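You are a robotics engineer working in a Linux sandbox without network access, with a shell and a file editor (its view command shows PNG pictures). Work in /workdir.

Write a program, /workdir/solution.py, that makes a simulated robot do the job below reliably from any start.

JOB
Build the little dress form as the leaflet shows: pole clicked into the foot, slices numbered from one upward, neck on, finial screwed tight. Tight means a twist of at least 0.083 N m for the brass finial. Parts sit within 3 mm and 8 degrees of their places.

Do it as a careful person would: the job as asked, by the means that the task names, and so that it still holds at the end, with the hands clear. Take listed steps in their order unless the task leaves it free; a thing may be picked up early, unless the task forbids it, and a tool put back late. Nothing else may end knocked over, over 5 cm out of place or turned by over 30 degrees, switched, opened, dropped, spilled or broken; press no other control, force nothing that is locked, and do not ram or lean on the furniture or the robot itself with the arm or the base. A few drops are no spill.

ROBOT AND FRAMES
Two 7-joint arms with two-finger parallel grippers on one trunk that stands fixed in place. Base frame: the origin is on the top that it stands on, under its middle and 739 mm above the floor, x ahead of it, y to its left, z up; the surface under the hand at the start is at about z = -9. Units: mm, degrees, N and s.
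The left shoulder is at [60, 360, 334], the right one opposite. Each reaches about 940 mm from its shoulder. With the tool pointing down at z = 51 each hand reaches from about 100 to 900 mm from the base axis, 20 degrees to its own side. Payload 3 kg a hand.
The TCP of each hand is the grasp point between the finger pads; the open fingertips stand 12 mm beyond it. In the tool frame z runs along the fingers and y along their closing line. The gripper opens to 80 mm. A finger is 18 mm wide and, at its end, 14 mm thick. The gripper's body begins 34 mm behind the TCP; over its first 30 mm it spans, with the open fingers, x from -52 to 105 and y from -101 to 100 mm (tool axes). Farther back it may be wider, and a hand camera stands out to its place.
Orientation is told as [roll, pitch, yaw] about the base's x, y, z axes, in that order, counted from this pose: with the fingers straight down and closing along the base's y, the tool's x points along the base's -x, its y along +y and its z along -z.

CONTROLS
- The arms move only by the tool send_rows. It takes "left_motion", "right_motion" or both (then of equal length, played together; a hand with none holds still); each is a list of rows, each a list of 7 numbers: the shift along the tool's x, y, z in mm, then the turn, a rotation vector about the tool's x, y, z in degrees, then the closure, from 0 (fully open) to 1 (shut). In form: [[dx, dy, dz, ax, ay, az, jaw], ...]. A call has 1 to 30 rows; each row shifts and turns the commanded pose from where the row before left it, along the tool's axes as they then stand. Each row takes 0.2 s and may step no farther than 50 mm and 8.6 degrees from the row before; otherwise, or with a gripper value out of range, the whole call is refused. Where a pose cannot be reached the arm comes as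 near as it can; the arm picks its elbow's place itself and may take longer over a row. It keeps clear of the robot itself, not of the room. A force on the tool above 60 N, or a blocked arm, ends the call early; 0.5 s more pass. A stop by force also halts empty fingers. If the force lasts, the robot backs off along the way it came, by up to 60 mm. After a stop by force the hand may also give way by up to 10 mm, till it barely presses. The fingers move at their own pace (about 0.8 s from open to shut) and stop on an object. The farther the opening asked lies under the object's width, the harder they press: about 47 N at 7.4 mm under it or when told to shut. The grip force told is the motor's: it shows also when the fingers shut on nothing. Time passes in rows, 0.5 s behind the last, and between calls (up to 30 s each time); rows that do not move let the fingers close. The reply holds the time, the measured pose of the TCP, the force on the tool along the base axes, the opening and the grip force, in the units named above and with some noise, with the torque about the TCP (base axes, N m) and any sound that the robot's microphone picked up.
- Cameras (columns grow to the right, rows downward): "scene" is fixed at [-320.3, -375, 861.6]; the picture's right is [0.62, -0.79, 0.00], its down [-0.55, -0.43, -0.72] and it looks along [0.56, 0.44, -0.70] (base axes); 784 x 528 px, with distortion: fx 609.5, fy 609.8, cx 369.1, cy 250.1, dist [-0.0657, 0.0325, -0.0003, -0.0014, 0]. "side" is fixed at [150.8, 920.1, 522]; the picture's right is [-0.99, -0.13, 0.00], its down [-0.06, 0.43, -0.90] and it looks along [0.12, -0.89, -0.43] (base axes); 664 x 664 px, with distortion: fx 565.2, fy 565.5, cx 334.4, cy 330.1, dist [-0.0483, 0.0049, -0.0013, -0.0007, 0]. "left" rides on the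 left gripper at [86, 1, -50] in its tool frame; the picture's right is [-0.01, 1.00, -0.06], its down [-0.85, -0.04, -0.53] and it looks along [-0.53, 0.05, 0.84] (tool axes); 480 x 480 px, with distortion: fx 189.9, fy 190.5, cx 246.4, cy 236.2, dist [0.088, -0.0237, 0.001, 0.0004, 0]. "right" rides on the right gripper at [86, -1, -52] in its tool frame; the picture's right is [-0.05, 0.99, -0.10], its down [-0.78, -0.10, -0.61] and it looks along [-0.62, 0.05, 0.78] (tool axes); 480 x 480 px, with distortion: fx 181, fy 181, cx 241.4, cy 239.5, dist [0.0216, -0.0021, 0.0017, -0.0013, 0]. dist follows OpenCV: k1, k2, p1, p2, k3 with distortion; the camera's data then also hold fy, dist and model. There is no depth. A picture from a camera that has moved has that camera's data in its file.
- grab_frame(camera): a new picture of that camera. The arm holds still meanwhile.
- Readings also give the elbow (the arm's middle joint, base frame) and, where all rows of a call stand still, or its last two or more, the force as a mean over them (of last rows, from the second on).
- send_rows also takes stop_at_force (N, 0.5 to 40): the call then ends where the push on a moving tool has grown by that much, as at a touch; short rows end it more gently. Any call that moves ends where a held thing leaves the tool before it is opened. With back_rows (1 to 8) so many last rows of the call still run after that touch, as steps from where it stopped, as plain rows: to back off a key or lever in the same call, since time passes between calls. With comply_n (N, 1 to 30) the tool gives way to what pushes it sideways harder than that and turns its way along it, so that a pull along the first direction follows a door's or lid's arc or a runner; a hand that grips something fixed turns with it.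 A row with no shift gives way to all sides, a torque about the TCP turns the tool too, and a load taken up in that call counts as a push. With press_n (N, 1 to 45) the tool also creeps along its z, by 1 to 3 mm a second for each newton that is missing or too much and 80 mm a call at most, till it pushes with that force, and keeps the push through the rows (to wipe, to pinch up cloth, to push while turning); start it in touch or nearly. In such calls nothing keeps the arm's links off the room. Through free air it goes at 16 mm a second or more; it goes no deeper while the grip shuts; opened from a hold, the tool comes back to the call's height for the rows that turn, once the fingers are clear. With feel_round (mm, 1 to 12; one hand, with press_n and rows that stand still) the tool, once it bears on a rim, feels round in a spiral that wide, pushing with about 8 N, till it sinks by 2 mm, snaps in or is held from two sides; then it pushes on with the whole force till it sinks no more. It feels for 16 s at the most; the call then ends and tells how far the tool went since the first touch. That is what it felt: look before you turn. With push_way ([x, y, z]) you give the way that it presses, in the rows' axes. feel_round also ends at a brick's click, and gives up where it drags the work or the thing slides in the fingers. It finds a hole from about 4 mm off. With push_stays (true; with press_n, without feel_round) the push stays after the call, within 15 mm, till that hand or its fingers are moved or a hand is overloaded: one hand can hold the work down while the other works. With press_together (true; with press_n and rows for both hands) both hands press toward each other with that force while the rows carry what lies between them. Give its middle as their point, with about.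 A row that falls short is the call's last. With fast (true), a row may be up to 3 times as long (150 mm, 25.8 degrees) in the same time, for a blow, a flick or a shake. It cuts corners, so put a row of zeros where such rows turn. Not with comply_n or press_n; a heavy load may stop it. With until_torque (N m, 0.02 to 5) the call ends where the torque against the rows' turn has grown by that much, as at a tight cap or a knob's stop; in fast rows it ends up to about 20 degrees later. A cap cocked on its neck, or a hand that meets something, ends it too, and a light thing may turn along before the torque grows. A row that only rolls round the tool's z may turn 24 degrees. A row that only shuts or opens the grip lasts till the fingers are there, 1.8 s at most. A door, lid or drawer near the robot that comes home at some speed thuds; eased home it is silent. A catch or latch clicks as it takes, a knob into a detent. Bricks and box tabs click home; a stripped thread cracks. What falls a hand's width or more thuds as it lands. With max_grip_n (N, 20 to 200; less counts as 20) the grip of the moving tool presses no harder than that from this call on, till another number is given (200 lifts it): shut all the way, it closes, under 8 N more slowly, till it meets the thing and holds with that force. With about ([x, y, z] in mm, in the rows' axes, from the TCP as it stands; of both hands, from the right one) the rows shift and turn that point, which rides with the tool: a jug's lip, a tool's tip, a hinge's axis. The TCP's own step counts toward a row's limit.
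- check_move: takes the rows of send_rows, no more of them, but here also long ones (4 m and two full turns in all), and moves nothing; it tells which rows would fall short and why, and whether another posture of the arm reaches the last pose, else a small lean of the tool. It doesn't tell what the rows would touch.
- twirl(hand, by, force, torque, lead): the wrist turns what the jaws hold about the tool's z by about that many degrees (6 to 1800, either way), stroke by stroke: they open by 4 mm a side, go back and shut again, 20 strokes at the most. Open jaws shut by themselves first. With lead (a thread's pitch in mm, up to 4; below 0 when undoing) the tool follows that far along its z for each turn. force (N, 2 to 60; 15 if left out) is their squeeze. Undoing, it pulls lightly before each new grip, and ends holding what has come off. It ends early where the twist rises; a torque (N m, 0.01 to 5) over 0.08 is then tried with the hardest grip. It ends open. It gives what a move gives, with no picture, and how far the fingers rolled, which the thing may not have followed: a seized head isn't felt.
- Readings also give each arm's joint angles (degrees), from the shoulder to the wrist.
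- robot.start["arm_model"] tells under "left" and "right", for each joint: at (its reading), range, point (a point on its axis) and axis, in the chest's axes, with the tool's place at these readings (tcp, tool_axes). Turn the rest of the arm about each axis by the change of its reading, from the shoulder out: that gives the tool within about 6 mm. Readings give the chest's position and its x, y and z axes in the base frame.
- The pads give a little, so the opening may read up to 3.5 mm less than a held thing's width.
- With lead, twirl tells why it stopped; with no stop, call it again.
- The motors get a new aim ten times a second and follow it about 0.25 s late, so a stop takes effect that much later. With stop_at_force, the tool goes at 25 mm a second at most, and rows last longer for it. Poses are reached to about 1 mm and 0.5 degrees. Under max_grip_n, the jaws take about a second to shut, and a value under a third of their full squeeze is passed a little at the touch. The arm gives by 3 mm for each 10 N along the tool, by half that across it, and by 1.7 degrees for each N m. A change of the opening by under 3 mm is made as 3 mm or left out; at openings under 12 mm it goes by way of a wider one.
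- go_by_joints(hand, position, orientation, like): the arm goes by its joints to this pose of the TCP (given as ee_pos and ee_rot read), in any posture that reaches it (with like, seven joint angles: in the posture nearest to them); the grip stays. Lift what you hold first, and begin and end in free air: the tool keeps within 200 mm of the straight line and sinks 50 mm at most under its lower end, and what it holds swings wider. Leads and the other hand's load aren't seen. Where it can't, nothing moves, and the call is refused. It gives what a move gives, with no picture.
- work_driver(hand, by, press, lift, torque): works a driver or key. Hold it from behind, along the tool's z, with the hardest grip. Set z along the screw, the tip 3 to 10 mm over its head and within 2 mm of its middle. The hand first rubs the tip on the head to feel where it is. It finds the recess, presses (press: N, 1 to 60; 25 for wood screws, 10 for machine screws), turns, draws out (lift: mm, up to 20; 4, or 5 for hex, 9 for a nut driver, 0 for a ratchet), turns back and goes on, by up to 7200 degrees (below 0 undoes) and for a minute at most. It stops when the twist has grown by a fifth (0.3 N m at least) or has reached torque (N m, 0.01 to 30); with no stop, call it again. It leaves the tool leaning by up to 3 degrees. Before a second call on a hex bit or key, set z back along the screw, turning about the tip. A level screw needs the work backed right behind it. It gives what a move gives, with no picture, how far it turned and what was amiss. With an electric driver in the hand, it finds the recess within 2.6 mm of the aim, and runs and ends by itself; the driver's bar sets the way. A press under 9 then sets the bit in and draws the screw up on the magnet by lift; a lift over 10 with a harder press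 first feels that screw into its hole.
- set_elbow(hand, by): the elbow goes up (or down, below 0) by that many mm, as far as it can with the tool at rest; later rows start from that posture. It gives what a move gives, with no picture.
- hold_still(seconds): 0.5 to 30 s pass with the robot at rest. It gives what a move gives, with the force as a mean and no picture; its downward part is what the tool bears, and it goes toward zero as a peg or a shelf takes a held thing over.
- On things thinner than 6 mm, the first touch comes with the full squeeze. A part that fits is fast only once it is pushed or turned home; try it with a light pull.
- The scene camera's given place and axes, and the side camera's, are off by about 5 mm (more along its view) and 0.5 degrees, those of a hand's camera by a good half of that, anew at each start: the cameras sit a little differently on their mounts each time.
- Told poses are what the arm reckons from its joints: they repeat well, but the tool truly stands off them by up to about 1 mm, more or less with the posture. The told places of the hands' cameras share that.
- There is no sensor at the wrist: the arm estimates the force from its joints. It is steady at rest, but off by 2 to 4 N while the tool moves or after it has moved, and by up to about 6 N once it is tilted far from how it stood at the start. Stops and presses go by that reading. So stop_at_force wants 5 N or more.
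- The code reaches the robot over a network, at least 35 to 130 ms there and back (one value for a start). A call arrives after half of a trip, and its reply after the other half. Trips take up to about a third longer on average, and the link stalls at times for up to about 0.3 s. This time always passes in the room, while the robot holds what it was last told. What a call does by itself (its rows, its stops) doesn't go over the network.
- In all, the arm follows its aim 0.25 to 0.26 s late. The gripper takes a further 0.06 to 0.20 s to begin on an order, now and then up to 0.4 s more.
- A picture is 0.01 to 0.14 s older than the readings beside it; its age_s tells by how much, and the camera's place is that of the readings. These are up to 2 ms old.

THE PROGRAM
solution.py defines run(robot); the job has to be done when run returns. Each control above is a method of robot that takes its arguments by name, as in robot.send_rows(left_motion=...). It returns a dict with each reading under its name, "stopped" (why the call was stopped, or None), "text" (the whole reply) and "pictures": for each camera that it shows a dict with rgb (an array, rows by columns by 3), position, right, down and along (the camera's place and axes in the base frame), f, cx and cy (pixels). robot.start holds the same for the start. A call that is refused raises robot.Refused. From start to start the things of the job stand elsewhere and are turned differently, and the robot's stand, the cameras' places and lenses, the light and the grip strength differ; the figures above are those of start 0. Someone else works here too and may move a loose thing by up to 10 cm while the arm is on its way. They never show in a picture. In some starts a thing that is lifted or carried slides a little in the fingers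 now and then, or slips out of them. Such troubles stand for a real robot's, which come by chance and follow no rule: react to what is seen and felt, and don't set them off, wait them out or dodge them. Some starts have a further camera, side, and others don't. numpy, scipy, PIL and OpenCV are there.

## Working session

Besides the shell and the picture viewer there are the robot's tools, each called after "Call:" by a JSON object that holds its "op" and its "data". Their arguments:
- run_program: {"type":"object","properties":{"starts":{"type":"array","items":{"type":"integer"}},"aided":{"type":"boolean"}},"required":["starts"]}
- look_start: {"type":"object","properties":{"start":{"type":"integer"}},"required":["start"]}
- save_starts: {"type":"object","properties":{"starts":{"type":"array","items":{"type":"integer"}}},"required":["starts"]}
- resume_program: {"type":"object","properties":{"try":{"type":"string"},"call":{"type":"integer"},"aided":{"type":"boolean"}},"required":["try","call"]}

Start 0 reads:
clock: 0.0
left_ee_pos: [489.6, 412.5, 305.6]
left_ee_rot: [0.0, 0.0, 0.0]
left_wrist_force: [0.0, 0.0, 0.0]
left_wrist_torque: [0.0, 0.0, 0.0]
left_width: 80.1
left_finger_force: 0.0
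left_joint angles: [-8.0, -18.0, 1.0, 142.2, 0.4, 55.8, -7.3]
left_elbow: [41.1, 356.1, 660.2]
right_ee_pos: [482.9, -46.2, 247.4]
right_ee_rot: [0.0, -0.1, 0.1]
right_wrist_force: [0.0, 0.0, 0.0]
right_wrist_torque: [0.0, 0.0, 0.0]
right_width: 80.1
right_finger_force: 0.0
right_joint angles: [31.6, 2.4, 5.0, 129.0, -0.3, 48.5, 36.7]
right_elbow: [137.0, -304.0, 646.1]
chest position: [-0.0, -0.1, 334.0]
chest axes: [[1.0, 0.0002, 0.0], [-0.0002, 1.0, 0.0], [0.0, 0.0, 1.0]]
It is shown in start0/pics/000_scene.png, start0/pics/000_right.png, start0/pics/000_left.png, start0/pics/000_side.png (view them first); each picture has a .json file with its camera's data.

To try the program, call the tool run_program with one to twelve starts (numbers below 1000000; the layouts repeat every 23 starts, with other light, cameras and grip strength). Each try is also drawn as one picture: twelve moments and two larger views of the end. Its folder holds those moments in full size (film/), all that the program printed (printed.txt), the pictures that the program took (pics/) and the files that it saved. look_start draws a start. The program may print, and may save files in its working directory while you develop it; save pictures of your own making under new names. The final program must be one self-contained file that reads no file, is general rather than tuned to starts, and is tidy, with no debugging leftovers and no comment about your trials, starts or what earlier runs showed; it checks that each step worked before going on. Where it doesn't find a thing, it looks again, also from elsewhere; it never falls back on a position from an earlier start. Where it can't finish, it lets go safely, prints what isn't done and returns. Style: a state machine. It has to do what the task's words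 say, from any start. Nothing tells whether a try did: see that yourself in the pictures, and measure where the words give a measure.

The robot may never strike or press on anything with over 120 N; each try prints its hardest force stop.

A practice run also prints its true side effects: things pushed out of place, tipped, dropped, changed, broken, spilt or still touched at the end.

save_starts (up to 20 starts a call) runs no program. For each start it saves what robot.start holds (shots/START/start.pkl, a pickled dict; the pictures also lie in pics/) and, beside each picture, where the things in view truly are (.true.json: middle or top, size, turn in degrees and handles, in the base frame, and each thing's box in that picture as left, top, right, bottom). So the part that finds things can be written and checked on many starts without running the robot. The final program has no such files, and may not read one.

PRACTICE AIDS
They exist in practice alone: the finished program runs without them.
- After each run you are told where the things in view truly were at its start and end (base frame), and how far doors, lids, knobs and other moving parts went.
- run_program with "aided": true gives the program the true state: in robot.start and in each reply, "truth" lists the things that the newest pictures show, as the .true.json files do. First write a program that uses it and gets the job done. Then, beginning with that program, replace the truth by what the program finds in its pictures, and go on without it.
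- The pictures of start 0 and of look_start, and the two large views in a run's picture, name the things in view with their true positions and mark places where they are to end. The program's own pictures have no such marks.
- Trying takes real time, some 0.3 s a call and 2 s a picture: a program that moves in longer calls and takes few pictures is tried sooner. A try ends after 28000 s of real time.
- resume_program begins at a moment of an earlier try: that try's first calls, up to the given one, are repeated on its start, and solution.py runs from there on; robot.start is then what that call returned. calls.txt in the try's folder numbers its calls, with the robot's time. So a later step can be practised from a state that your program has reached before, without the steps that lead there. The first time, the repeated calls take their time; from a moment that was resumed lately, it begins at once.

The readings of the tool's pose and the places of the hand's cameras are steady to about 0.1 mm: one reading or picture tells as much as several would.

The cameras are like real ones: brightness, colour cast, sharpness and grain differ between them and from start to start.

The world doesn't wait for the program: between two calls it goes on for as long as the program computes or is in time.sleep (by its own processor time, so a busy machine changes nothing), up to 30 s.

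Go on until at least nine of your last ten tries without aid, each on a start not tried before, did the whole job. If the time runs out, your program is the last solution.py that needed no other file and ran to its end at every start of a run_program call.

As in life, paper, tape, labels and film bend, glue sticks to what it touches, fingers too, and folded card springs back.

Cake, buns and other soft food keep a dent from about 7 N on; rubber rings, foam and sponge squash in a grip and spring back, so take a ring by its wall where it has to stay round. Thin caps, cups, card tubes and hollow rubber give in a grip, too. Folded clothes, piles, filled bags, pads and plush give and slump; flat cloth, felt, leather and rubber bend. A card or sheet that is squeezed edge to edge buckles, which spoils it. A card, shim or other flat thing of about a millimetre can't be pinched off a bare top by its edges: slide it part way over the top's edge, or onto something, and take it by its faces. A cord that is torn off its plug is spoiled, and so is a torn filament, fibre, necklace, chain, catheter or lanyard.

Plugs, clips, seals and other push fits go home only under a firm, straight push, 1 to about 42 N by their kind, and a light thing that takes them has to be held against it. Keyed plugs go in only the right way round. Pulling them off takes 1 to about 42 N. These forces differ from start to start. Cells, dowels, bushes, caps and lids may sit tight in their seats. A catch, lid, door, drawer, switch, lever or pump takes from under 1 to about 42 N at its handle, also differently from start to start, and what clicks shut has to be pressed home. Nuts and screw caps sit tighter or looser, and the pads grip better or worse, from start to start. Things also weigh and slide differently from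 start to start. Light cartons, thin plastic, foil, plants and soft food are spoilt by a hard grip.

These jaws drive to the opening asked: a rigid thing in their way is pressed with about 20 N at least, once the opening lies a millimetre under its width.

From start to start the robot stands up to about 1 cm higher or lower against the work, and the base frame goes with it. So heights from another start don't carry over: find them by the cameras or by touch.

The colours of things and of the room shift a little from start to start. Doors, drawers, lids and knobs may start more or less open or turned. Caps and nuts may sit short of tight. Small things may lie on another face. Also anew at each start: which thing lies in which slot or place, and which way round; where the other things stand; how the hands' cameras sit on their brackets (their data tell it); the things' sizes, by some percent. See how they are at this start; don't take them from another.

```bash
cd /workdir; ls -laR . | head -60; cat start0/pics/*.json; nproc; python3 -V; python3 -c "import cv2, scipy, numpy; print(cv2.__version__, scipy.__version__, numpy.__version__)"
```

```text
.:
total 16
drwxr-xr-x  4 agent agent 4096 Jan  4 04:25 .
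drwxr-xr-x 22 root  root  4096 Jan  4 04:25 ..
drwxr-xr-x  2 agent agent 4096 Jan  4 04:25 pics
drwxr-xr-x  3 agent agent 4096 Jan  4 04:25 start0

./pics:
total 8
drwxr-xr-x 2 agent agent 4096 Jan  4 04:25 .
drwxr-xr-x 4 agent agent 4096 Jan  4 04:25 ..

./start0:
total 12
drwxr-xr-x 3 agent agent 4096 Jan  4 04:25 .
drwxr-xr-x 4 agent agent 4096 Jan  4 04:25 ..
drwxr-xr-x 2 agent agent 4096 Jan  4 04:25 pics

./start0/pics:
total 1732
drwxr-xr-x 2 agent agent   4096 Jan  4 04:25 .
drwxr-xr-x 3 agent agent   4096 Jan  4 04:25 ..
-rw-r--r-- 1 agent agent    270 Jan  1  1970 000_left.json
-rw-r--r-- 1 agent agent 289136 Jan  1  1970 000_left.png
-rw-r--r-- 1 agent agent    272 Jan  1  1970 000_right.json
-rw-r--r-- 1 agent agent 298627 Jan  1  1970 000_right.png
-rw-r--r-- 1 agent agent    276 Jan  1  1970 000_scene.json
-rw-r--r-- 1 agent agent 554233 Jan  1  1970 000_scene.png
-rw-r--r-- 1 agent agent    276 Jan  1  1970 000_side.json
-rw-r--r-- 1 agent agent 599002 Jan  1  1970 000_side.png
{"position": [404.1, 412.4, 354.9], "right": [0.0074, 0.9982, 0.0596], "down": [0.8456, -0.038, 0.5324], "along": [0.5337, 0.0465, -0.8444], "f": 189.9, "cx": 246.4, "cy": 236.2, "fy": 190.5, "dist": [0.088, -0.0237, 0.001, 0.0004, 0], "model": "radial", "age_s": 0.125}{"position": [395.5, -47.4, 300.1], "right": [0.048, 0.9938, 0.101], "down": [0.7815, -0.1003, 0.6158], "along": [0.6222, 0.0495, -0.7814], "f": 181.0, "cx": 241.4, "cy": 239.5, "fy": 181.0, "dist": [0.0216, -0.0021, 0.0017, -0.0013, 0], "model": "radial", "age_s": 0.121}{"position": [-320.3, -375.0, 861.6], "right": [0.6184, -0.7859, 0.0], "down": [-0.5494, -0.4323, -0.7151], "along": [0.562, 0.4422, -0.6991], "f": 609.5, "cx": 369.1, "cy": 250.1, "fy": 609.8, "dist": [-0.0657, 0.0325, -0.0003, -0.0014, 0], "model":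 "radial", "age_s": 0.108}{"position": [150.8, 920.1, 522.0], "right": [-0.9912, -0.1322, 0.0], "down": [-0.0572, 0.4285, -0.9017], "along": [0.1192, -0.8938, -0.4323], "f": 565.2, "cx": 334.4, "cy": 330.1, "fy": 565.5, "dist": [-0.0483, 0.0049, -0.0013, -0.0007, 0], "model": "radial", "age_s": 0.136}2
Python 3.13.15
4.12.0 1.16.1 2.3.5
```

View /workdir/start0/pics/000_scene.png

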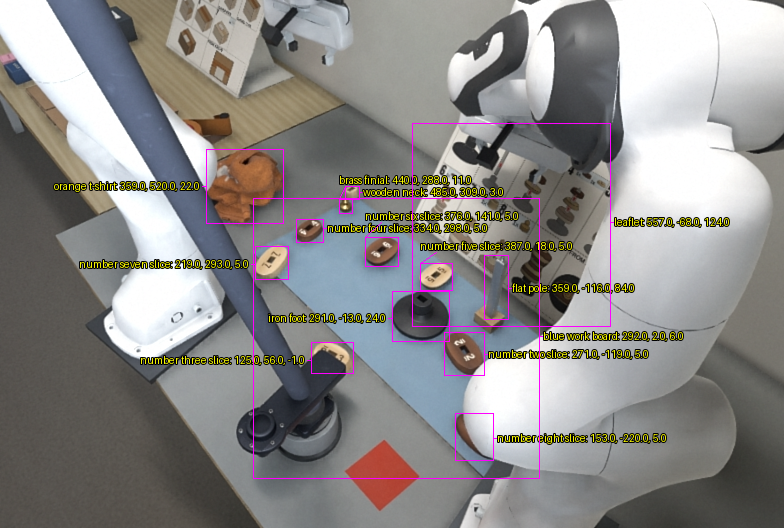

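View /workdir/start0/pics/000_right.png

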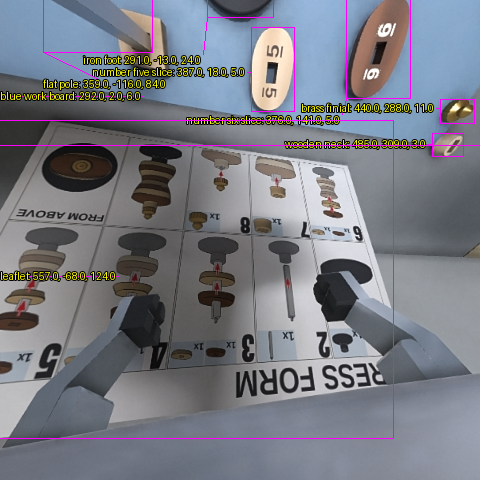

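View /workdir/start0/pics/000_left.png

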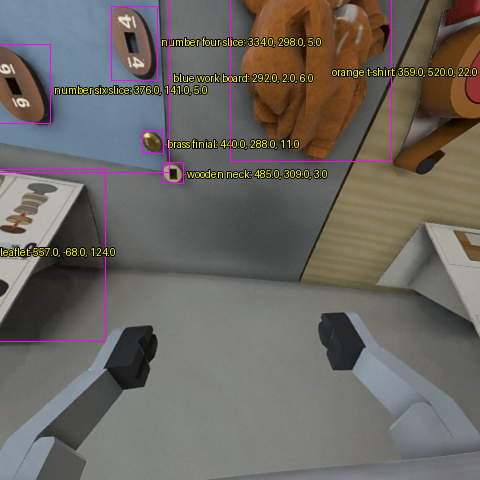

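View /workdir/start0/pics/000_side.png

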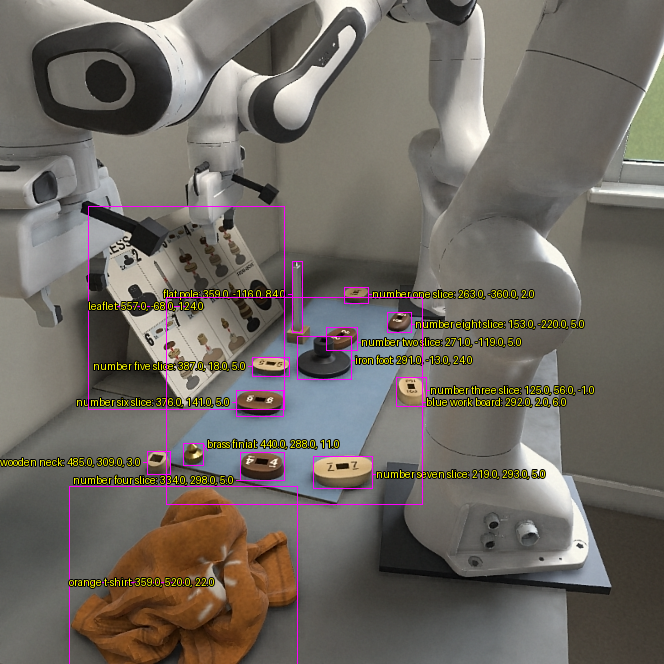

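Call:
{"op": "save_starts", "data": {"starts": [0,1,2,3,4,5,6,7,8,9,10,11]}}

```text
shots/0: start.pkl, pics/000_scene.true.json, pics/000_right.true.json, pics/000_left.true.json, pics/000_side.true.json
shots/1: start.pkl, pics/000_scene.true.json, pics/000_right.true.json, pics/000_left.true.json, pics/000_side.true.json
shots/2: start.pkl, pics/000_scene.true.json, pics/000_right.true.json, pics/000_left.true.json, pics/000_side.true.json
shots/3: start.pkl, pics/000_scene.true.json, pics/000_right.true.json, pics/000_left.true.json, pics/000_side.true.json
shots/4: start.pkl, pics/000_scene.true.json, pics/000_right.true.json, pics/000_left.true.json, pics/000_side.true.json
shots/5: start.pkl, pics/000_scene.true.json, pics/000_right.true.json, pics/000_left.true.json, pics/000_side.true.json
shots/6: start.pkl, pics/000_scene.true.json, pics/000_right.true.json, pics/000_left.true.json, pics/000_side.true.json
shots/7: start.pkl, pics/000_scene.true.json, pics/000_right.true.json, pics/000_left.true.json, pics/000_side.true.json
shots/8: start.pkl, pics/000_scene.true.json, pics/000_right.true.json, pics/000_left.true.json, pics/000_side.true.json
shots/9: start.pkl, pics/000_scene.true.json, pics/000_right.true.json, pics/000_left.true.json, pics/000_side.true.json
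shots/10: start.pkl, pics/000_scene.true.json, pics/000_right.true.json, pics/000_left.true.json, pics/000_side.true.json
shots/11: start.pkl, pics/000_scene.true.json, pics/000_right.true.json, pics/000_left.true.json, pics/000_side.true.json
```

Call:
{"op": "save_starts", "data": {"starts": [12,13,14,15,16,17,18,19,20,21,22]}}

```text
shots/12: start.pkl, pics/000_scene.true.json, pics/000_right.true.json, pics/000_left.true.json, pics/000_side.true.json
shots/13: start.pkl, pics/000_scene.true.json, pics/000_right.true.json, pics/000_left.true.json, pics/000_side.true.json
shots/14: start.pkl, pics/000_scene.true.json, pics/000_right.true.json, pics/000_left.true.json, pics/000_side.true.json
shots/15: start.pkl, pics/000_scene.true.json, pics/000_right.true.json, pics/000_left.true.json, pics/000_side.true.json
shots/16: start.pkl, pics/000_scene.true.json, pics/000_right.true.json, pics/000_left.true.json, pics/000_side.true.json
shots/17: start.pkl, pics/000_scene.true.json, pics/000_right.true.json, pics/000_left.true.json, pics/000_side.true.json
shots/18: start.pkl, pics/000_scene.true.json, pics/000_right.true.json, pics/000_left.true.json, pics/000_side.true.json
shots/19: start.pkl, pics/000_scene.true.json, pics/000_right.true.json, pics/000_left.true.json, pics/000_side.true.json
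shots/20: start.pkl, pics/000_scene.true.json, pics/000_right.true.json, pics/000_left.true.json, pics/000_side.true.json
shots/21: start.pkl, pics/000_scene.true.json, pics/000_right.true.json, pics/000_left.true.json, pics/000_side.true.json
shots/22: start.pkl, pics/000_scene.true.json, pics/000_right.true.json, pics/000_left.true.json, pics/000_side.true.json
```

```bash
cd /workdir; ls shots/0/pics; cat shots/0/pics/000_side.true.json; echo; python3 -c "
import pickle
s=pickle.load(open('shots/0/start.pkl','rb'))
for k,v in s.items():
    if k=='pictures':
        for c,p in v.items(): print(c,{a:(b if a!='rgb' else b.shape) for a,b in p.items()})
    else: print(k,':',v)
"
```

```text
000_left.json
000_left.png
000_left.true.json
000_right.json
000_right.png
000_right.true.json
000_scene.json
000_scene.png
000_scene.true.json
000_side.json
000_side.png
000_side.true.json
{"time_s": 0.0, "things": [{"name": "iron foot", "centre": [291.0, -13.0, 24.0], "size": [103.0, 103.0, 54.0], "yaw": -95.0, "tilt": 0, "foot_top_z": [-3.0, 51.0], "box": [297, 336, 351, 379]}, {"name": "number one slice", "centre": [263.0, -360.0, 2.0], "size": [86.0, 54.0, 15.0], "yaw": 82.0, "tilt": 4, "foot_top_z": [-9.0, 13.0], "box": [344, 287, 368, 303]}, {"name": "number two slice", "centre": [271.0, -119.0, 5.0], "size": [86.0, 54.0, 15.0], "yaw": -117.0, "tilt": 0, "foot_top_z": [-3.0, 12.0], "box": [326, 327, 357, 350]}, {"name": "number three slice", "centre": [125.0, 56.0, -1.0], "size": [79.0, 51.0, 15.0], "yaw": 97.0, "tilt": 0, "foot_top_z": [-9.0, 6.0], "box": [396, 377, 426, 406]}, {"name": "number four slice", "centre": [334.0, 298.0, 5.0], "size": [64.0, 43.0, 15.0], "yaw": -1.0, "tilt": 0, "foot_top_z": [-3.0, 12.0], "box": [240, 452, 284, 480]}, {"name": "number five slice",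 "centre": [387.0, 18.0, 5.0], "size": [69.0, 49.0, 15.0], "yaw": -6.0, "tilt": 0, "foot_top_z": [-3.0, 12.0], "box": [252, 357, 289, 376]}, {"name": "number six slice", "centre": [376.0, 141.0, 5.0], "size": [79.0, 54.0, 15.0], "yaw": 179.0, "tilt": 0, "foot_top_z": [-3.0, 12.0], "box": [236, 390, 283, 416]}, {"name": "number seven slice", "centre": [219.0, 293.0, 5.0], "size": [84.0, 54.0, 15.0], "yaw": -166.0, "tilt": 0, "foot_top_z": [-3.0, 12.0], "box": [313, 456, 372, 488]}, {"name": "number eight slice", "centre": [153.0, -220.0, 5.0], "size": [86.0, 47.0, 15.0], "yaw": 77.0, "tilt": 0, "foot_top_z": [-3.0, 12.0], "box": [387, 312, 411, 332]}, {"name": "wooden neck", "centre": [485.0, 309.0, 3.0], "size": [29.0, 29.0, 17.0], "yaw": -7.0, "tilt": 14, "foot_top_z": [-9.0, 15.0], "box": [147, 451, 170, 474]}, {"name": "flat pole", "centre": [359.0, -116.0, 84.0], "size": [17.0, 11.0, 167.0], "yaw": 79.0, "tilt": 0, "foot_top_z": [1.0, 168.0], "box": [292, 261, 302, 332]}, {"name": "brass finial", "centre": [440.0, 288.0, 11.0], "size": [27.0, 25.0, 28.0], "yaw": -16.0, "tilt": 0, "foot_top_z": [-3.0, 25.0], "box": [183, 443, 203, 465]}, {"name": "leaflet", "centre": [557.0, -68.0, 124.0], "size": [420.0, 193.0, 265.0], "yaw": -102.0, "tilt": 0, "foot_top_z": [-9.0, 257.0], "box": [88, 206, 284, 409]}, {"name": "blue work board", "centre": [292.0, 2.0, 6.0], "size": [656.0, 272.0, 29.0], "yaw": -101.0, "tilt": 0, "foot_top_z": [-9.0, 20.0], "box": [166, 297, 422, 504]}, {"name": "orange t-shirt", "centre": [359.0, 520.0, 22.0], "corners": [[248.0, 490.0, -1.0], [370.0, 435.0, 31.0], [474.0, 570.0, -7.0], [327.0, 620.0, -8.0]], "top_z": 93.0, "own_corners": [[366.0, 484.0, -2.0], [374.0, 510.0, -7.0], [453.0, 560.0, -8.0], [254.0, 512.0, -7.0]], "lies_open": 0.21, "neck":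 [349.0, 566.0, -7.0], "box": [69, 486, 297, 673]}]}
stopped : None
text : clock: 0.0
left_ee_pos: [489.6, 412.5, 305.6]
left_ee_rot: [0.0, 0.0, 0.0]
left_wrist_force: [0.0, 0.0, 0.0]
left_wrist_torque: [0.0, 0.0, 0.0]
left_width: 80.1
left_finger_force: 0.0
left_joint angles: [-8.0, -18.0, 1.0, 142.2, 0.4, 55.8, -7.3]
left_elbow: [41.1, 356.1, 660.2]
right_ee_pos: [482.9, -46.2, 247.4]
right_ee_rot: [0.0, -0.1, 0.1]
right_wrist_force: [0.0, 0.0, 0.0]
right_wrist_torque: [0.0, 0.0, 0.0]
right_width: 80.1
right_finger_force: 0.0
right_joint angles: [31.6, 2.4, 5.0, 129.0, -0.3, 48.5, 36.7]
right_elbow: [137.0, -304.0, 646.1]
chest position: [-0.0, -0.1, 334.0]
chest axes: [[1.0, 0.0002, 0.0], [-0.0002, 1.0, 0.0], [0.0, 0.0, 1.0]]
clock : 0.0
left_ee_pos : [489.6, 412.5, 305.6]
left_ee_rot : [0.0, 0.0, 0.0]
left_wrist_force : [0.0, 0.0, 0.0]
left_wrist_torque : [0.0, 0.0, 0.0]
left_width : 80.1
left_finger_force : 0.0
left_joint angles : [-8.0, -18.0, 1.0, 142.2, 0.4, 55.8, -7.3]
left_elbow : [41.1, 356.1, 660.2]
right_ee_pos : [482.9, -46.2, 247.4]
right_ee_rot : [0.0, -0.1, 0.1]
right_wrist_force : [0.0, 0.0, 0.0]
right_wrist_torque : [0.0, 0.0, 0.0]
right_width : 80.1
right_finger_force : 0.0
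right_joint angles : [31.6, 2.4, 5.0, 129.0, -0.3, 48.5, 36.7]
right_elbow : [137.0, -304.0, 646.1]
chest position : [-0.0, -0.1, 334.0]
chest axes : [[1.0, 0.0002, 0.0], [-0.0002, 1.0, 0.0], [0.0, 0.0, 1.0]]
scene {'position': array([-320.3, -375. ,  861.6]), 'right': array([ 0.6184, -0.7859,  0.    ]), 'down': array([-0.5494, -0.4323, -0.7151]), 'along': array([ 0.562 ,  0.4422, -0.6991]), 'f': 609.5, 'cx': 369.1, 'cy': 250.1, 'fy': 609.8, 'dist': array([-0.0657,  0.0325, -0.0003, -0.0014,  0.    ]), 'model': 'radial', 'age_s': 0.108, 'rgb': (528, 784, 3)}
right {'position': array([395.5, -47.4, 300.1]), 'right': array([0.048 , 0.9938, 0.101 ]), 'down': array([ 0.7815, -0.1003,  0.6158]), 'along': array([ 0.6222,  0.0495, -0.7814]), 'f': 181.0, 'cx': 241.4, 'cy': 239.5, 'fy': 181.0, 'dist': array([ 0.0216, -0.0021,  0.0017, -0.0013,  0.    ]), 'model': 'radial', 'age_s': 0.121, 'rgb': (480, 480, 3)}
left {'position': array([404.1, 412.4, 354.9]), 'right': array([0.0074, 0.9982, 0.0596]), 'down': array([ 0.8456, -0.038 ,  0.5324]), 'along': array([ 0.5337,  0.0465, -0.8444]), 'f': 189.9, 'cx': 246.4, 'cy': 236.2, 'fy': 190.5, 'dist': array([ 0.088 , -0.0237,  0.001 ,  0.0004,  0.    ]), 'model': 'radial', 'age_s': 0.125, 'rgb': (480, 480, 3)}
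side {'position': array([150.8, 920.1, 522. ]), 'right': array([-0.9912, -0.1322,  0.    ]), 'down': array([-0.0572,  0.4285, -0.9017]), 'along': array([ 0.1192, -0.8938, -0.4323]), 'f': 565.2, 'cx': 334.4, 'cy': 330.1, 'fy': 565.5, 'dist': array([-0.0483,  0.0049, -0.0013, -0.0007,  0.    ]), 'model': 'radial', 'age_s': 0.136, 'rgb': (664, 664, 3)}
arm_model : {'left': {'at': [-7.96, -17.97, 0.96, 142.17, 0.36, 55.79, -7.3], 'range': [[-164.0, 164.0], [-99.0, 99.0], [-164.0, 164.0], [6.0, 174.0], [-164.0, 164.0], [-33.0, 179.0], [-209.0, 119.0]], 'point': [[60.0, 360.0, 0.0], [60.0, 360.0, 0.0], [-36.6, 346.5, 300.6], [41.3, 356.0, 326.1], [402.4, 401.4, 178.4], [402.4, 401.4, 178.4], [489.8, 412.5, 71.5]], 'axis': [[0.0, 0.0, -1.0], [-0.1386, 0.9904, 0.0], [0.3056, 0.0428, -0.9512], [-0.1227, 0.9924, 0.0052], [-0.8204, -0.1044, 0.5621], [-0.1262, 0.992, 0.0], [-0.0002, 0.0, 1.0]], 'slides': [False, False, False, False, False, False, False], 'tcp': [489.8, 412.5, -28.5], 'tool_axes': [[-1.0, 0.0008, -0.0002], [0.0008, 1.0, 0.0], [0.0002, 0.0, -1.0]]}, 'right': {'at': [31.61, 2.38, 4.99, 129.01, -0.31, 48.54, 36.7], 'range': [[-164.0, 164.0], [-99.0, 99.0], [-164.0, 164.0], [6.0, 174.0], [-164.0, 164.0], [-33.0, 179.0], [-209.0, 119.0]], 'point': [[60.0, -360.0, 0.0], [60.0, -360.0, 0.0], [71.2, -353.1, 315.8], [137.3, -304.0, 312.4], [412.0, -99.1, 120.4], [412.0, -99.1, 120.4], [482.6, -46.4, 13.5]], 'axis': [[0.0, 0.0, 1.0], [-0.5242, 0.8516, 0.0], [0.0353, 0.0217, 0.9991], [-0.5962, 0.8028, 0.0036], [0.601, 0.4493, -0.6611], [-0.5991, 0.8007, -0.0005], [0.0013, 0.0004, -1.0]], 'slides': [False, False, False, False, False, False, False], 'tcp': [482.8, -46.3, -86.5], 'tool_axes': [[-1.0, -0.0018, -0.0013], [-0.0018, 1.0, 0.0004], [0.0013, 0.0004, -1.0]]}}
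```

```bash
cd /workdir; cat > tr.py <<'E'
import json,glob,sys,pickle
def truth(s):
    T={}
    for f in glob.glob(f'shots/{s}/pics/*.true.json'):
        for t in json.load(open(f))['things']:
            T[t['name']]=t
    return T
if __name__=='__main__':
  for s in range(23):
    T=truth(s)
    st=pickle.load(open(f'shots/{s}/start.pkl','rb'))
    print('==',s,list(st['pictures']),st['left_ee_pos'],st['right_ee_pos'],st['pictures']['scene']['position'],st['pictures'].get('side',{}).get('position'))
    for n in sorted(T):
        t=T[n]
        print('   ',n.ljust(20),t.get('centre'),t.get('size'),t.get('yaw'),t.get('tilt'),t.get('foot_top_z'))
E
python3 tr.py | head -200
```

```text
== 0 ['scene', 'right', 'left', 'side'] [489.6, 412.5, 305.6] [482.9, -46.2, 247.4] [-320.3 -375.   861.6] [150.8 920.1 522. ]
    blue work board      [292.0, 2.0, 6.0] [656.0, 272.0, 29.0] -101.0 0 [-9.0, 20.0]
    brass finial         [440.0, 288.0, 11.0] [27.0, 25.0, 28.0] -16.0 0 [-3.0, 25.0]
    flat pole            [359.0, -116.0, 84.0] [17.0, 11.0, 167.0] 79.0 0 [1.0, 168.0]
    iron foot            [291.0, -13.0, 24.0] [103.0, 103.0, 54.0] -95.0 0 [-3.0, 51.0]
    leaflet              [557.0, -68.0, 124.0] [420.0, 193.0, 265.0] -102.0 0 [-9.0, 257.0]
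    number eight slice   [153.0, -220.0, 5.0] [86.0, 47.0, 15.0] 77.0 0 [-3.0, 12.0]
    number five slice    [387.0, 18.0, 5.0] [69.0, 49.0, 15.0] -6.0 0 [-3.0, 12.0]
    number four slice    [334.0, 298.0, 5.0] [64.0, 43.0, 15.0] -1.0 0 [-3.0, 12.0]
    number one slice     [263.0, -360.0, 2.0] [86.0, 54.0, 15.0] 82.0 4 [-9.0, 13.0]
    number seven slice   [219.0, 293.0, 5.0] [84.0, 54.0, 15.0] -166.0 0 [-3.0, 12.0]
    number six slice     [376.0, 141.0, 5.0] [79.0, 54.0, 15.0] 179.0 0 [-3.0, 12.0]
    number three slice   [125.0, 56.0, -1.0] [79.0, 51.0, 15.0] 97.0 0 [-9.0, 6.0]
    number two slice     [271.0, -119.0, 5.0] [86.0, 54.0, 15.0] -117.0 0 [-3.0, 12.0]
    orange t-shirt       [359.0, 520.0, 22.0] None None None None
    wooden neck          [485.0, 309.0, 3.0] [29.0, 29.0, 17.0] -7.0 14 [-9.0, 15.0]
== 1 ['scene', 'right', 'left', 'side'] [600.0, 138.9, 352.4] [472.7, -389.2, 340.0] [350.3 666.9 612.4] [  88.1 -126.6 1041.3]
    brass finial         [206.0, 213.0, 19.0] [28.0, 27.0, 30.0] 128.0 0 [4.0, 34.0]
    flat pole            [464.0, -181.0, 97.0] [18.0, 12.0, 177.0] -87.0 0 [8.0, 185.0]
    iron foot            [322.0, -90.0, 33.0] [109.0, 109.0, 58.0] 19.0 0 [4.0, 62.0]
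    leaflet              [627.0, -161.0, 131.0] [420.0, 193.0, 265.0] -87.0 0 [-2.0, 263.0]
    number eight slice   [486.0, -329.0, 12.0] [91.0, 50.0, 16.0] 93.0 0 [4.0, 20.0]
    number five slice    [451.0, -1.0, 12.0] [73.0, 52.0, 16.0] -89.0 0 [4.0, 20.0]
    number four slice    [504.0, 198.0, 11.0] [68.0, 46.0, 16.0] -157.0 8 [-3.0, 24.0]
    number one slice     [373.0, -372.0, 12.0] [91.0, 58.0, 16.0] 34.0 0 [4.0, 20.0]
    number seven slice   [419.0, 97.0, 12.0] [89.0, 58.0, 16.0] -74.0 0 [4.0, 20.0]
    number six slice     [377.0, -226.0, 12.0] [83.0, 58.0, 16.0] -91.0 0 [4.0, 20.0]
    number three slice   [202.0, -127.0, 10.0] [83.0, 54.0, 16.0] -173.0 6 [-2.0, 22.0]
    number two slice     [281.0, 117.0, 12.0] [91.0, 58.0, 16.0] -58.0 0 [4.0, 20.0]
    wooden neck          [422.0, 211.0, 13.0] [31.0, 31.0, 18.0] 35.0 0 [4.0, 22.0]
== 2 ['scene', 'right', 'left', 'side'] [465.6, 303.7, 334.0] [528.7, -192.6, 294.9] [ 280.3 -585.1  919.1] [232.8 784.8 456.6]
    blue work board      [341.0, -60.0, 8.0] [651.0, 270.0, 29.0] -93.0 0 [-6.0, 23.0]
    brass finial         [479.0, 221.0, 13.0] [26.0, 25.0, 28.0] 104.0 0 [-1.0, 27.0]
    flat pole            [423.0, -167.0, 86.0] [17.0, 11.0, 166.0] -88.0 0 [3.0, 169.0]
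    iron foot            [395.0, -51.0, 26.0] [102.0, 102.0, 54.0] -1.0 0 [-1.0, 53.0]
    leaflet              [615.0, -129.0, 126.0] [420.0, 193.0, 265.0] -98.0 0 [-6.0, 259.0]
    number eight slice   [337.0, -414.0, 4.0] [86.0, 47.0, 15.0] -107.0 5 [-7.0, 16.0]
    number five slice    [445.0, 140.0, 7.0] [69.0, 48.0, 15.0] -41.0 0 [-1.0, 14.0]
    number four slice    [372.0, 233.0, 7.0] [63.0, 43.0, 15.0] -45.0 0 [-1.0, 14.0]
    number one slice     [218.0, -55.0, 7.0] [86.0, 54.0, 15.0] 89.0 0 [-1.0, 14.0]
    number seven slice   [219.0, -235.0, 7.0] [84.0, 54.0, 15.0] -5.0 0 [-1.0, 14.0]
    number six slice     [365.0, 68.0, 7.0] [78.0, 54.0, 15.0] 138.0 0 [-1.0, 14.0]
    number three slice   [245.0, 48.0, 7.0] [78.0, 50.0, 15.0] -88.0 0 [-1.0, 14.0]
    number two slice     [348.0, -250.0, 7.0] [86.0, 54.0, 15.0] 47.0 0 [-1.0, 14.0]
    orange t-shirt       [359.0, 440.0, 24.0] None None None None
    wooden neck          [439.0, 258.0, 8.0] [29.0, 29.0, 17.0] 28.0 0 [-1.0, 16.0]
== 3 ['scene', 'right', 'left', 'side'] [499.9, 345.9, 345.5] [659.4, -68.6, 279.3] [ 29. 808. 615.] [ 354.1 1632.2  704.6]
    blue work board      [352.0, 96.0, 9.0] [699.0, 289.0, 31.0] -84.0 0 [-6.0, 25.0]
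    brass finial         [246.0, 247.0, 15.0] [28.0, 27.0, 30.0] -127.0 0 [0.0, 30.0]
    flat pole            [458.0, -2.0, 93.0] [18.0, 12.0, 178.0] -88.0 0 [4.0, 182.0]
    iron foot            [368.0, 106.0, 29.0] [110.0, 110.0, 58.0] -148.0 0 [0.0, 58.0]
    leaflet              [612.0, 177.0, 126.0] [420.0, 193.0, 265.0] -83.0 0 [-6.0, 259.0]
    number eight slice   [524.0, -177.0, 8.0] [92.0, 50.0, 16.0] -11.0 0 [0.0, 16.0]
    number five slice    [393.0, -37.0, 8.0] [74.0, 52.0, 16.0] 150.0 0 [0.0, 16.0]
    number four slice    [206.0, 315.0, 8.0] [68.0, 46.0, 16.0] -132.0 0 [0.0, 16.0]
    number one slice     [420.0, 274.0, 8.0] [92.0, 58.0, 16.0] -173.0 0 [0.0, 16.0]
    number seven slice   [204.0, 395.0, 8.0] [90.0, 58.0, 16.0] 7.0 0 [0.0, 16.0]
    number six slice     [319.0, -217.0, 8.0] [84.0, 58.0, 16.0] 128.0 0 [0.0, 16.0]
    number three slice   [218.0, 0.0, 8.0] [84.0, 54.0, 16.0] -114.0 0 [0.0, 16.0]
    number two slice     [305.0, 246.0, 8.0] [92.0, 58.0, 16.0] -92.0 0 [0.0, 16.0]
    wooden neck          [392.0, 414.0, 9.0] [31.0, 31.0, 18.0] 175.0 0 [0.0, 18.0]
== 4 ['scene', 'right', 'left', 'side'] [606.8, 295.6, 295.3] [516.7, -208.4, 332.4] [144.  719.8 683.5] [  65.3 1476.8  850.8]
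    blue work board      [364.0, -4.0, 11.0] [653.0, 271.0, 29.0] -95.0 0 [-4.0, 25.0]
    brass finial         [247.0, 325.0, 14.0] [26.0, 25.0, 28.0] -128.0 21 [-6.0, 34.0]
    flat pole            [445.0, -113.0, 89.0] [17.0, 11.0, 166.0] 85.0 0 [6.0, 172.0]
    iron foot            [334.0, 4.0, 29.0] [103.0, 103.0, 54.0] -179.0 0 [2.0, 56.0]
    leaflet              [638.0, -47.0, 129.0] [420.0, 193.0, 265.0] -94.0 0 [-4.0, 262.0]
    number eight slice   [415.0, -340.0, 9.0] [86.0, 47.0, 15.0] 48.0 8 [-5.0, 23.0]
    number five slice    [472.0, 140.0, 9.0] [69.0, 49.0, 15.0] 155.0 0 [2.0, 17.0]
    number four slice    [370.0, 208.0, 9.0] [63.0, 43.0, 15.0] -149.0 0 [2.0, 17.0]
    number one slice     [432.0, -175.0, 9.0] [86.0, 54.0, 15.0] -126.0 0 [2.0, 17.0]
    number seven slice   [261.0, -89.0, 9.0] [84.0, 54.0, 15.0] 80.0 0 [2.0, 17.0]
    number six slice     [244.0, -215.0, 9.0] [78.0, 54.0, 15.0] 46.0 0 [2.0, 17.0]
    number three slice   [453.0, -27.0, 9.0] [78.0, 50.0, 15.0] 0.0 0 [2.0, 17.0]
    number two slice     [226.0, 159.0, 8.0] [86.0, 54.0, 15.0] -115.0 7 [-5.0, 20.0]
    orange t-shirt       [374.0, 519.0, 27.0] None None None None
    wooden neck          [290.0, 296.0, 10.0] [29.0, 29.0, 17.0] 41.0 0 [2.0, 19.0]
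== 5 ['scene', 'right', 'left', 'side'] [576.2, 201.8, 317.3] [525.7, -171.7, 332.3] [229.9 756.5 699.2] [  10.   -73.9 1036.2]
    blue work board      [339.0, 16.0, 7.0] [658.0, 273.0, 29.0] -99.0 0 [-8.0, 21.0]
    brass finial         [447.0, 311.0, 12.0] [27.0, 25.0, 28.0] 13.0 0 [-2.0, 26.0]
    flat pole            [411.0, -100.0, 85.0] [17.0, 11.0, 168.0] 81.0 0 [1.0, 169.0]
    iron foot            [307.0, 14.0, 25.0] [103.0, 103.0, 55.0] -3.0 0 [-2.0, 52.0]
    leaflet              [601.0, -25.0, 125.0] [420.0, 193.0, 265.0] -99.0 0 [-8.0, 257.0]
    number eight slice   [418.0, -277.0, 5.0] [87.0, 47.0, 15.0] -64.0 0 [-2.0, 13.0]
    number five slice    [360.0, 224.0, 5.0] [70.0, 49.0, 15.0] 136.0 0 [-2.0, 13.0]
    number four slice    [444.0, 29.0, 5.0] [64.0, 43.0, 15.0] 82.0 0 [-2.0, 13.0]
    number one slice     [318.0, -149.0, 5.0] [87.0, 55.0, 15.0] 116.0 0 [-2.0, 13.0]
    number seven slice   [393.0, 142.0, 5.0] [85.0, 55.0, 15.0] -112.0 0 [-2.0, 13.0]
    number six slice     [215.0, -251.0, 5.0] [79.0, 55.0, 15.0] 22.0 0 [-2.0, 13.0]
    number three slice   [188.0, -55.0, 5.0] [79.0, 51.0, 15.0] 86.0 12 [-9.0, 18.0]
    number two slice     [219.0, 213.0, 4.0] [87.0, 55.0, 15.0] -68.0 7 [-9.0, 17.0]
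    wooden neck          [312.0, 322.0, 6.0] [29.0, 29.0, 17.0] -63.0 0 [-2.0, 15.0]
== 6 ['scene', 'right', 'left', 'side'] [487.2, 210.3, 350.0] [475.8, -276.0, 304.4] [194.7 631.4 794.4] [  95.6 1190.1  474.5]
    blue work board      [299.0, -3.0, 5.0] [657.0, 272.0, 29.0] -98.0 0 [-9.0, 20.0]
    brass finial         [234.0, 314.0, 11.0] [27.0, 25.0, 28.0] 73.0 0 [-3.0, 25.0]
    flat pole            [373.0, -117.0, 84.0] [17.0, 11.0, 167.0] 82.0 0 [0.0, 167.0]
    iron foot            [285.0, -44.0, 24.0] [103.0, 103.0, 54.0] 6.0 0 [-3.0, 51.0]
    leaflet              [561.0, -38.0, 124.0] [420.0, 193.0, 265.0] -98.0 0 [-9.0, 256.0]
    number eight slice   [392.0, -282.0, 4.0] [86.0, 47.0, 15.0] -172.0 0 [-3.0, 12.0]
    number five slice    [426.0, 287.0, 4.0] [69.0, 49.0, 15.0] -80.0 0 [-3.0, 12.0]
    number four slice    [441.0, 144.0, 4.0] [64.0, 43.0, 15.0] 68.0 0 [-3.0, 12.0]
    number one slice     [168.0, -106.0, 4.0] [86.0, 54.0, 15.0] 135.0 0 [-3.0, 12.0]
    number seven slice   [306.0, -177.0, 4.0] [84.0, 54.0, 15.0] -150.0 0 [-3.0, 12.0]
    number six slice     [328.0, 190.0, 4.0] [79.0, 54.0, 15.0] -165.0 0 [-3.0, 12.0]
    number three slice   [180.0, -271.0, 4.0] [79.0, 51.0, 15.0] -145.0 0 [-3.0, 12.0]
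    number two slice     [183.0, 235.0, 3.0] [86.0, 54.0, 15.0] 114.0 7 [-11.0, 16.0]
    wooden neck          [237.0, 116.0, 5.0] [29.0, 29.0, 17.0] 178.0 0 [-3.0, 13.0]
== 7 ['scene', 'right', 'left', 'side'] [544.2, 223.2, 343.2] [558.8, -194.3, 305.0] [485.6 692.1 809.3] [ 30.3 915.  417.9]
    blue work board      [346.0, 22.0, 7.0] [699.0, 290.0, 31.0] -96.0 0 [-9.0, 22.0]
    brass finial         [492.0, 289.0, 12.0] [28.0, 27.0, 30.0] 50.0 0 [-3.0, 27.0]
    flat pole            [428.0, -97.0, 90.0] [18.0, 12.0, 178.0] 84.0 0 [1.0, 179.0]
    iron foot            [307.0, 40.0, 26.0] [110.0, 110.0, 58.0] -170.0 0 [-3.0, 55.0]
    leaflet              [609.0, -12.0, 124.0] [420.0, 193.0, 265.0] -97.0 0 [-9.0, 256.0]
    number eight slice   [462.0, -284.0, 5.0] [92.0, 50.0, 16.0] -9.0 7 [-9.0, 18.0]
    number five slice    [345.0, 194.0, 5.0] [74.0, 52.0, 16.0] 109.0 0 [-3.0, 13.0]
    number four slice    [460.0, 181.0, 5.0] [68.0, 46.0, 16.0] -128.0 0 [-3.0, 13.0]
    number one slice     [277.0, 342.0, 5.0] [92.0, 58.0, 16.0] 60.0 0 [-3.0, 13.0]
    number seven slice   [430.0, 83.0, 5.0] [90.0, 58.0, 16.0] 13.0 0 [-3.0, 13.0]
    number six slice     [286.0, -239.0, 5.0] [84.0, 58.0, 16.0] 53.0 0 [-3.0, 13.0]
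    number three slice   [179.0, -4.0, 3.0] [84.0, 54.0, 16.0] 53.0 7 [-10.0, 16.0]
    number two slice     [208.0, 218.0, 4.0] [92.0, 58.0, 16.0] -52.0 7 [-10.0, 17.0]
    wooden neck          [349.0, 286.0, 6.0] [31.0, 31.0, 18.0] 134.0 0 [-3.0, 15.0]
== 8 ['scene', 'right', 'left', 'side'] [559.1, 10.3, 323.4] [430.9, -385.7, 300.3] [369.1 804.  974.2] [-374.4  474.7  420.6]
    blue work board      [340.0, -150.0, 12.0] [649.0, 269.0, 29.0] -92.0 0 [-2.0, 27.0]
    brass finial         [207.0, 158.0, 15.0] [26.0, 25.0, 28.0] -2.0 19 [-2.0, 33.0]
    flat pole            [426.0, -254.0, 90.0] [17.0, 11.0, 165.0] -92.0 0 [7.0, 172.0]
    iron foot            [319.0, -173.0, 30.0] [102.0, 102.0, 54.0] 97.0 0 [3.0, 57.0]
    leaflet              [594.0, -145.0, 130.0] [420.0, 193.0, 265.0] -93.0 0 [-2.0, 263.0]
    number eight slice   [457.0, -404.0, 11.0] [85.0, 46.0, 15.0] 176.0 0 [3.0, 18.0]
    number five slice    [437.0, -164.0, 11.0] [69.0, 48.0, 15.0] 178.0 0 [3.0, 18.0]
    number four slice    [502.0, 149.0, 9.0] [63.0, 43.0, 15.0] -53.0 7 [-3.0, 20.0]
    number one slice     [301.0, -433.0, 11.0] [85.0, 54.0, 15.0] -165.0 0 [3.0, 18.0]
    number seven slice   [412.0, 4.0, 11.0] [83.0, 54.0, 15.0] -170.0 0 [3.0, 18.0]
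    number six slice     [341.0, -289.0, 11.0] [78.0, 54.0, 15.0] -96.0 0 [3.0, 18.0]
    number three slice   [138.0, -161.0, 5.0] [78.0, 50.0, 15.0] 48.0 0 [-2.0, 13.0]
    number two slice     [269.0, -29.0, 11.0] [85.0, 54.0, 15.0] -153.0 0 [3.0, 18.0]
    wooden neck          [424.0, 162.0, 12.0] [29.0, 29.0, 17.0] 83.0 0 [3.0, 20.0]
== 9 ['scene', 'right', 'left', 'side'] [635.9, 229.3, 266.2] [489.7, -244.2, 289.6] [-159.5  371.1  772.2] [ 206.9 1077.6  563.7]
    blue work board      [375.0, -156.0, 8.0] [659.0, 273.0, 29.0] -84.0 0 [-7.0, 22.0]
    brass finial         [281.0, 173.0, 11.0] [27.0, 25.0, 28.0] -40.0 18 [-9.0, 30.0]
    flat pole            [476.0, -249.0, 86.0] [17.0, 11.0, 168.0] -86.0 0 [2.0, 170.0]
    iron foot            [382.0, -170.0, 26.0] [103.0, 103.0, 55.0] -92.0 0 [-1.0, 53.0]
    leaflet              [636.0, -98.0, 126.0] [420.0, 193.0, 265.0] -84.0 0 [-7.0, 258.0]
    number eight slice   [559.0, -432.0, 5.0] [87.0, 47.0, 15.0] 19.0 6 [-8.0, 17.0]
    number five slice    [381.0, -287.0, 6.0] [70.0, 49.0, 15.0] -14.0 0 [-1.0, 14.0]
    number four slice    [383.0, 218.0, 1.0] [64.0, 43.0, 15.0] -24.0 0 [-7.0, 8.0]
    number one slice     [446.0, 27.0, 6.0] [87.0, 55.0, 15.0] 91.0 0 [-1.0, 14.0]
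    number seven slice   [406.0, -413.0, 6.0] [85.0, 55.0, 15.0] -3.0 0 [-1.0, 14.0]
    number six slice     [369.0, -36.0, 6.0] [79.0, 55.0, 15.0] -115.0 0 [-1.0, 14.0]
    number three slice   [229.0, 67.0, 6.0] [79.0, 51.0, 15.0] 104.0 0 [-1.0, 14.0]
    number two slice     [265.0, -166.0, 6.0] [87.0, 55.0, 15.0] 117.0 0 [-1.0, 14.0]
    orange t-shirt       [289.0, 371.0, 24.0] None None None None
    wooden neck          [453.0, 104.0, 7.0] [29.0, 29.0, 17.0] 129.0 0 [-1.0, 16.0]
== 10 ['scene', 'right', 'left', 'side'] [640.6, 194.7, 338.1] [587.6, -241.4, 295.5] [ 320.2 1008.7  880.5] [  60.5   21.  1026.5]
    brass finial         [245.0, 277.0, 13.0] [27.0, 26.0, 28.0] -9.0 0 [-1.0, 27.0]
    flat pole            [390.0, -119.0, 87.0] [17.0, 11.0, 169.0] -105.0 0 [3.0, 172.0]
    iron foot            [330.0, -15.0, 27.0] [104.0, 104.0, 55.0] -97.0 0 [-1.0, 54.0]
    leaflet              [587.0, -56.0, 126.0] [420.0, 193.0, 265.0] -99.0 0 [-7.0, 259.0]
    number eight slice   [304.0, -121.0, 7.0] [87.0, 47.0, 15.0] -67.0 0 [-1.0, 14.0]
    number five slice    [430.0, 9.0, 7.0] [70.0, 49.0, 15.0] 129.0 0 [-1.0, 14.0]
    number four slice    [357.0, 349.0, 4.0] [64.0, 44.0, 15.0] -52.0 7 [-8.0, 17.0]
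    number one slice     [223.0, -326.0, 6.0] [87.0, 55.0, 15.0] 18.0 8 [-9.0, 20.0]
    number seven slice   [312.0, 131.0, 7.0] [85.0, 55.0, 15.0] 65.0 0 [-1.0, 14.0]
    number six slice     [176.0, -116.0, 7.0] [79.0, 55.0, 15.0] -28.0 0 [-1.0, 14.0]
    number three slice   [356.0, -258.0, 7.0] [79.0, 51.0, 15.0] -83.0 0 [-1.0, 14.0]
    number two slice     [200.0, 169.0, 5.0] [87.0, 55.0, 15.0] 18.0 6 [-8.0, 18.0]
    wooden neck          [471.0, 291.0, 8.0] [29.0, 29.0, 17.0] -26.0 0 [-1.0, 16.0]
== 11 ['scene', 'right', 'left', 'side'] [572.6, 107.2, 298.7] [551.3, -261.9, 314.1] [ 487.4 1006.2  874.7] [  -6.1 -102.3 1075. ]
    blue work board      [358.0, -62.0, 8.0] [698.0, 289.0, 31.0] -85.0 0 [-8.0, 23.0]
    brass finial         [412.0, 183.0, 13.0] [28.0, 27.0, 30.0] 108.0 0 [-2.0, 28.0]
    flat pole            [462.0, -162.0, 91.0] [18.0, 12.0, 178.0] 95.0 0 [2.0, 180.0]
    iron foot            [343.0, -45.0, 27.0] [110.0, 110.0, 58.0] -171.0 0 [-2.0, 56.0]
    leaflet              [622.0, -43.0, 125.0] [420.0, 193.0, 265.0] -84.0 0 [-8.0, 258.0]
    number eight slice   [276.0, -320.0, 6.0] [92.0, 50.0, 16.0] 44.0 0 [-2.0, 14.0]
    number five slice    [450.0, -6.0, 6.0] [74.0, 52.0, 16.0] -115.0 0 [-2.0, 14.0]
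    number four slice    [396.0, 290.0, 6.0] [68.0, 46.0, 16.0] -101.0 0 [-2.0, 14.0]
    number one slice     [334.0, 76.0, 6.0] [92.0, 58.0, 16.0] 137.0 0 [-2.0, 14.0]
    number seven slice   [523.0, -337.0, 6.0] [90.0, 58.0, 16.0] -112.0 0 [-2.0, 14.0]
    number six slice     [383.0, -226.0, 6.0] [84.0, 58.0, 16.0] 121.0 0 [-2.0, 14.0]
    number three slice   [196.0, -92.0, 4.0] [84.0, 54.0, 16.0] -113.0 7 [-9.0, 17.0]
    number two slice     [204.0, 91.0, 6.0] [92.0, 58.0, 16.0] -121.0 0 [-2.0, 14.0]
    wooden neck          [454.0, 175.0, 7.0] [31.0, 31.0, 18.0] 111.0 0 [-2.0, 16.0]
== 12 ['scene', 'right', 'left', 'side'] [557.6, 198.7, 245.0] [436.2, -289.2, 264.4] [197.3 639.  742. ] [  43.3 1152.   379.7]
    blue work board      [320.0, -68.0, 6.0] [678.0, 281.0, 30.0] -96.0 0 [-9.0, 21.0]
    brass finial         [195.0, 59.0, 11.0] [28.0, 26.0, 29.0] 4.0 0 [-3.0, 26.0]
    flat pole            [400.0, -184.0, 87.0] [17.0, 12.0, 173.0] 84.0 0 [0.0, 173.0]
    iron foot            [304.0, -76.0, 25.0] [107.0, 107.0, 56.0] -106.0 0 [-3.0, 53.0]
    leaflet              [590.0, -78.0, 123.0] [420.0, 193.0, 265.0] -99.0 0 [-9.0, 256.0]
    number eight slice   [410.0, -393.0, 4.0] [89.0, 48.0, 15.0] 133.0 0 [-3.0, 12.0]
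    number five slice    [440.0, -33.0, 4.0] [72.0, 50.0, 15.0] 28.0 0 [-3.0, 12.0]
    number four slice    [413.0, 166.0, 4.0] [66.0, 45.0, 15.0] -101.0 0 [-3.0, 12.0]
    number one slice     [334.0, 72.0, 4.0] [89.0, 56.0, 15.0] -162.0 0 [-3.0, 12.0]
    number seven slice   [204.0, -383.0, 4.0] [87.0, 56.0, 15.0] -139.0 0 [-3.0, 12.0]
    number six slice     [261.0, -222.0, 4.0] [81.0, 56.0, 15.0] 152.0 0 [-3.0, 12.0]
    number three slice   [197.0, -84.0, 4.0] [81.0, 52.0, 15.0] 46.0 0 [-3.0, 12.0]
    number two slice     [230.0, 216.0, 4.0] [89.0, 56.0, 15.0] 135.0 0 [-3.0, 12.0]
    orange t-shirt       [354.0, 446.0, 21.0] None None None None
    wooden neck          [364.0, 248.0, 5.0] [30.0, 30.0, 17.0] 55.0 0 [-3.0, 14.0]
== 13 ['scene', 'right', 'left', 'side'] [525.2, 314.3, 270.2] [466.0, -134.2, 322.0] [ 277.5 1150.  1447.7] [-495.7 2030.1  727.4]
    blue work board      [316.0, 27.0, 13.0] [699.0, 289.0, 31.0] -99.0 0 [-3.0, 28.0]
```

```bash
cd /workdir; python3 -c "
from PIL import Image
ims=[Image.open(f'shots/{s}/pics/000_scene.png').convert('RGB') for s in range(23)]
print([i.size for i in ims])
for k in range(4):
    W=Image.new('RGB',(784*2,528*3))
    for j,im in enumerate(ims[k*6:k*6+6]):
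        W.paste(im,((j%2)*784,(j//2)*528))
    W.save(f'pics/sc{k}.png')
"
```

```text
[(784, 528), (784, 528), (784, 528), (784, 528), (784, 528), (784, 528), (784, 528), (784, 528), (784, 528), (784, 528), (784, 528), (784, 528), (784, 528), (784, 528), (784, 528), (784, 528), (784, 528), (784, 528), (784, 528), (784, 528), (784, 528), (784, 528), (784, 528)]
```

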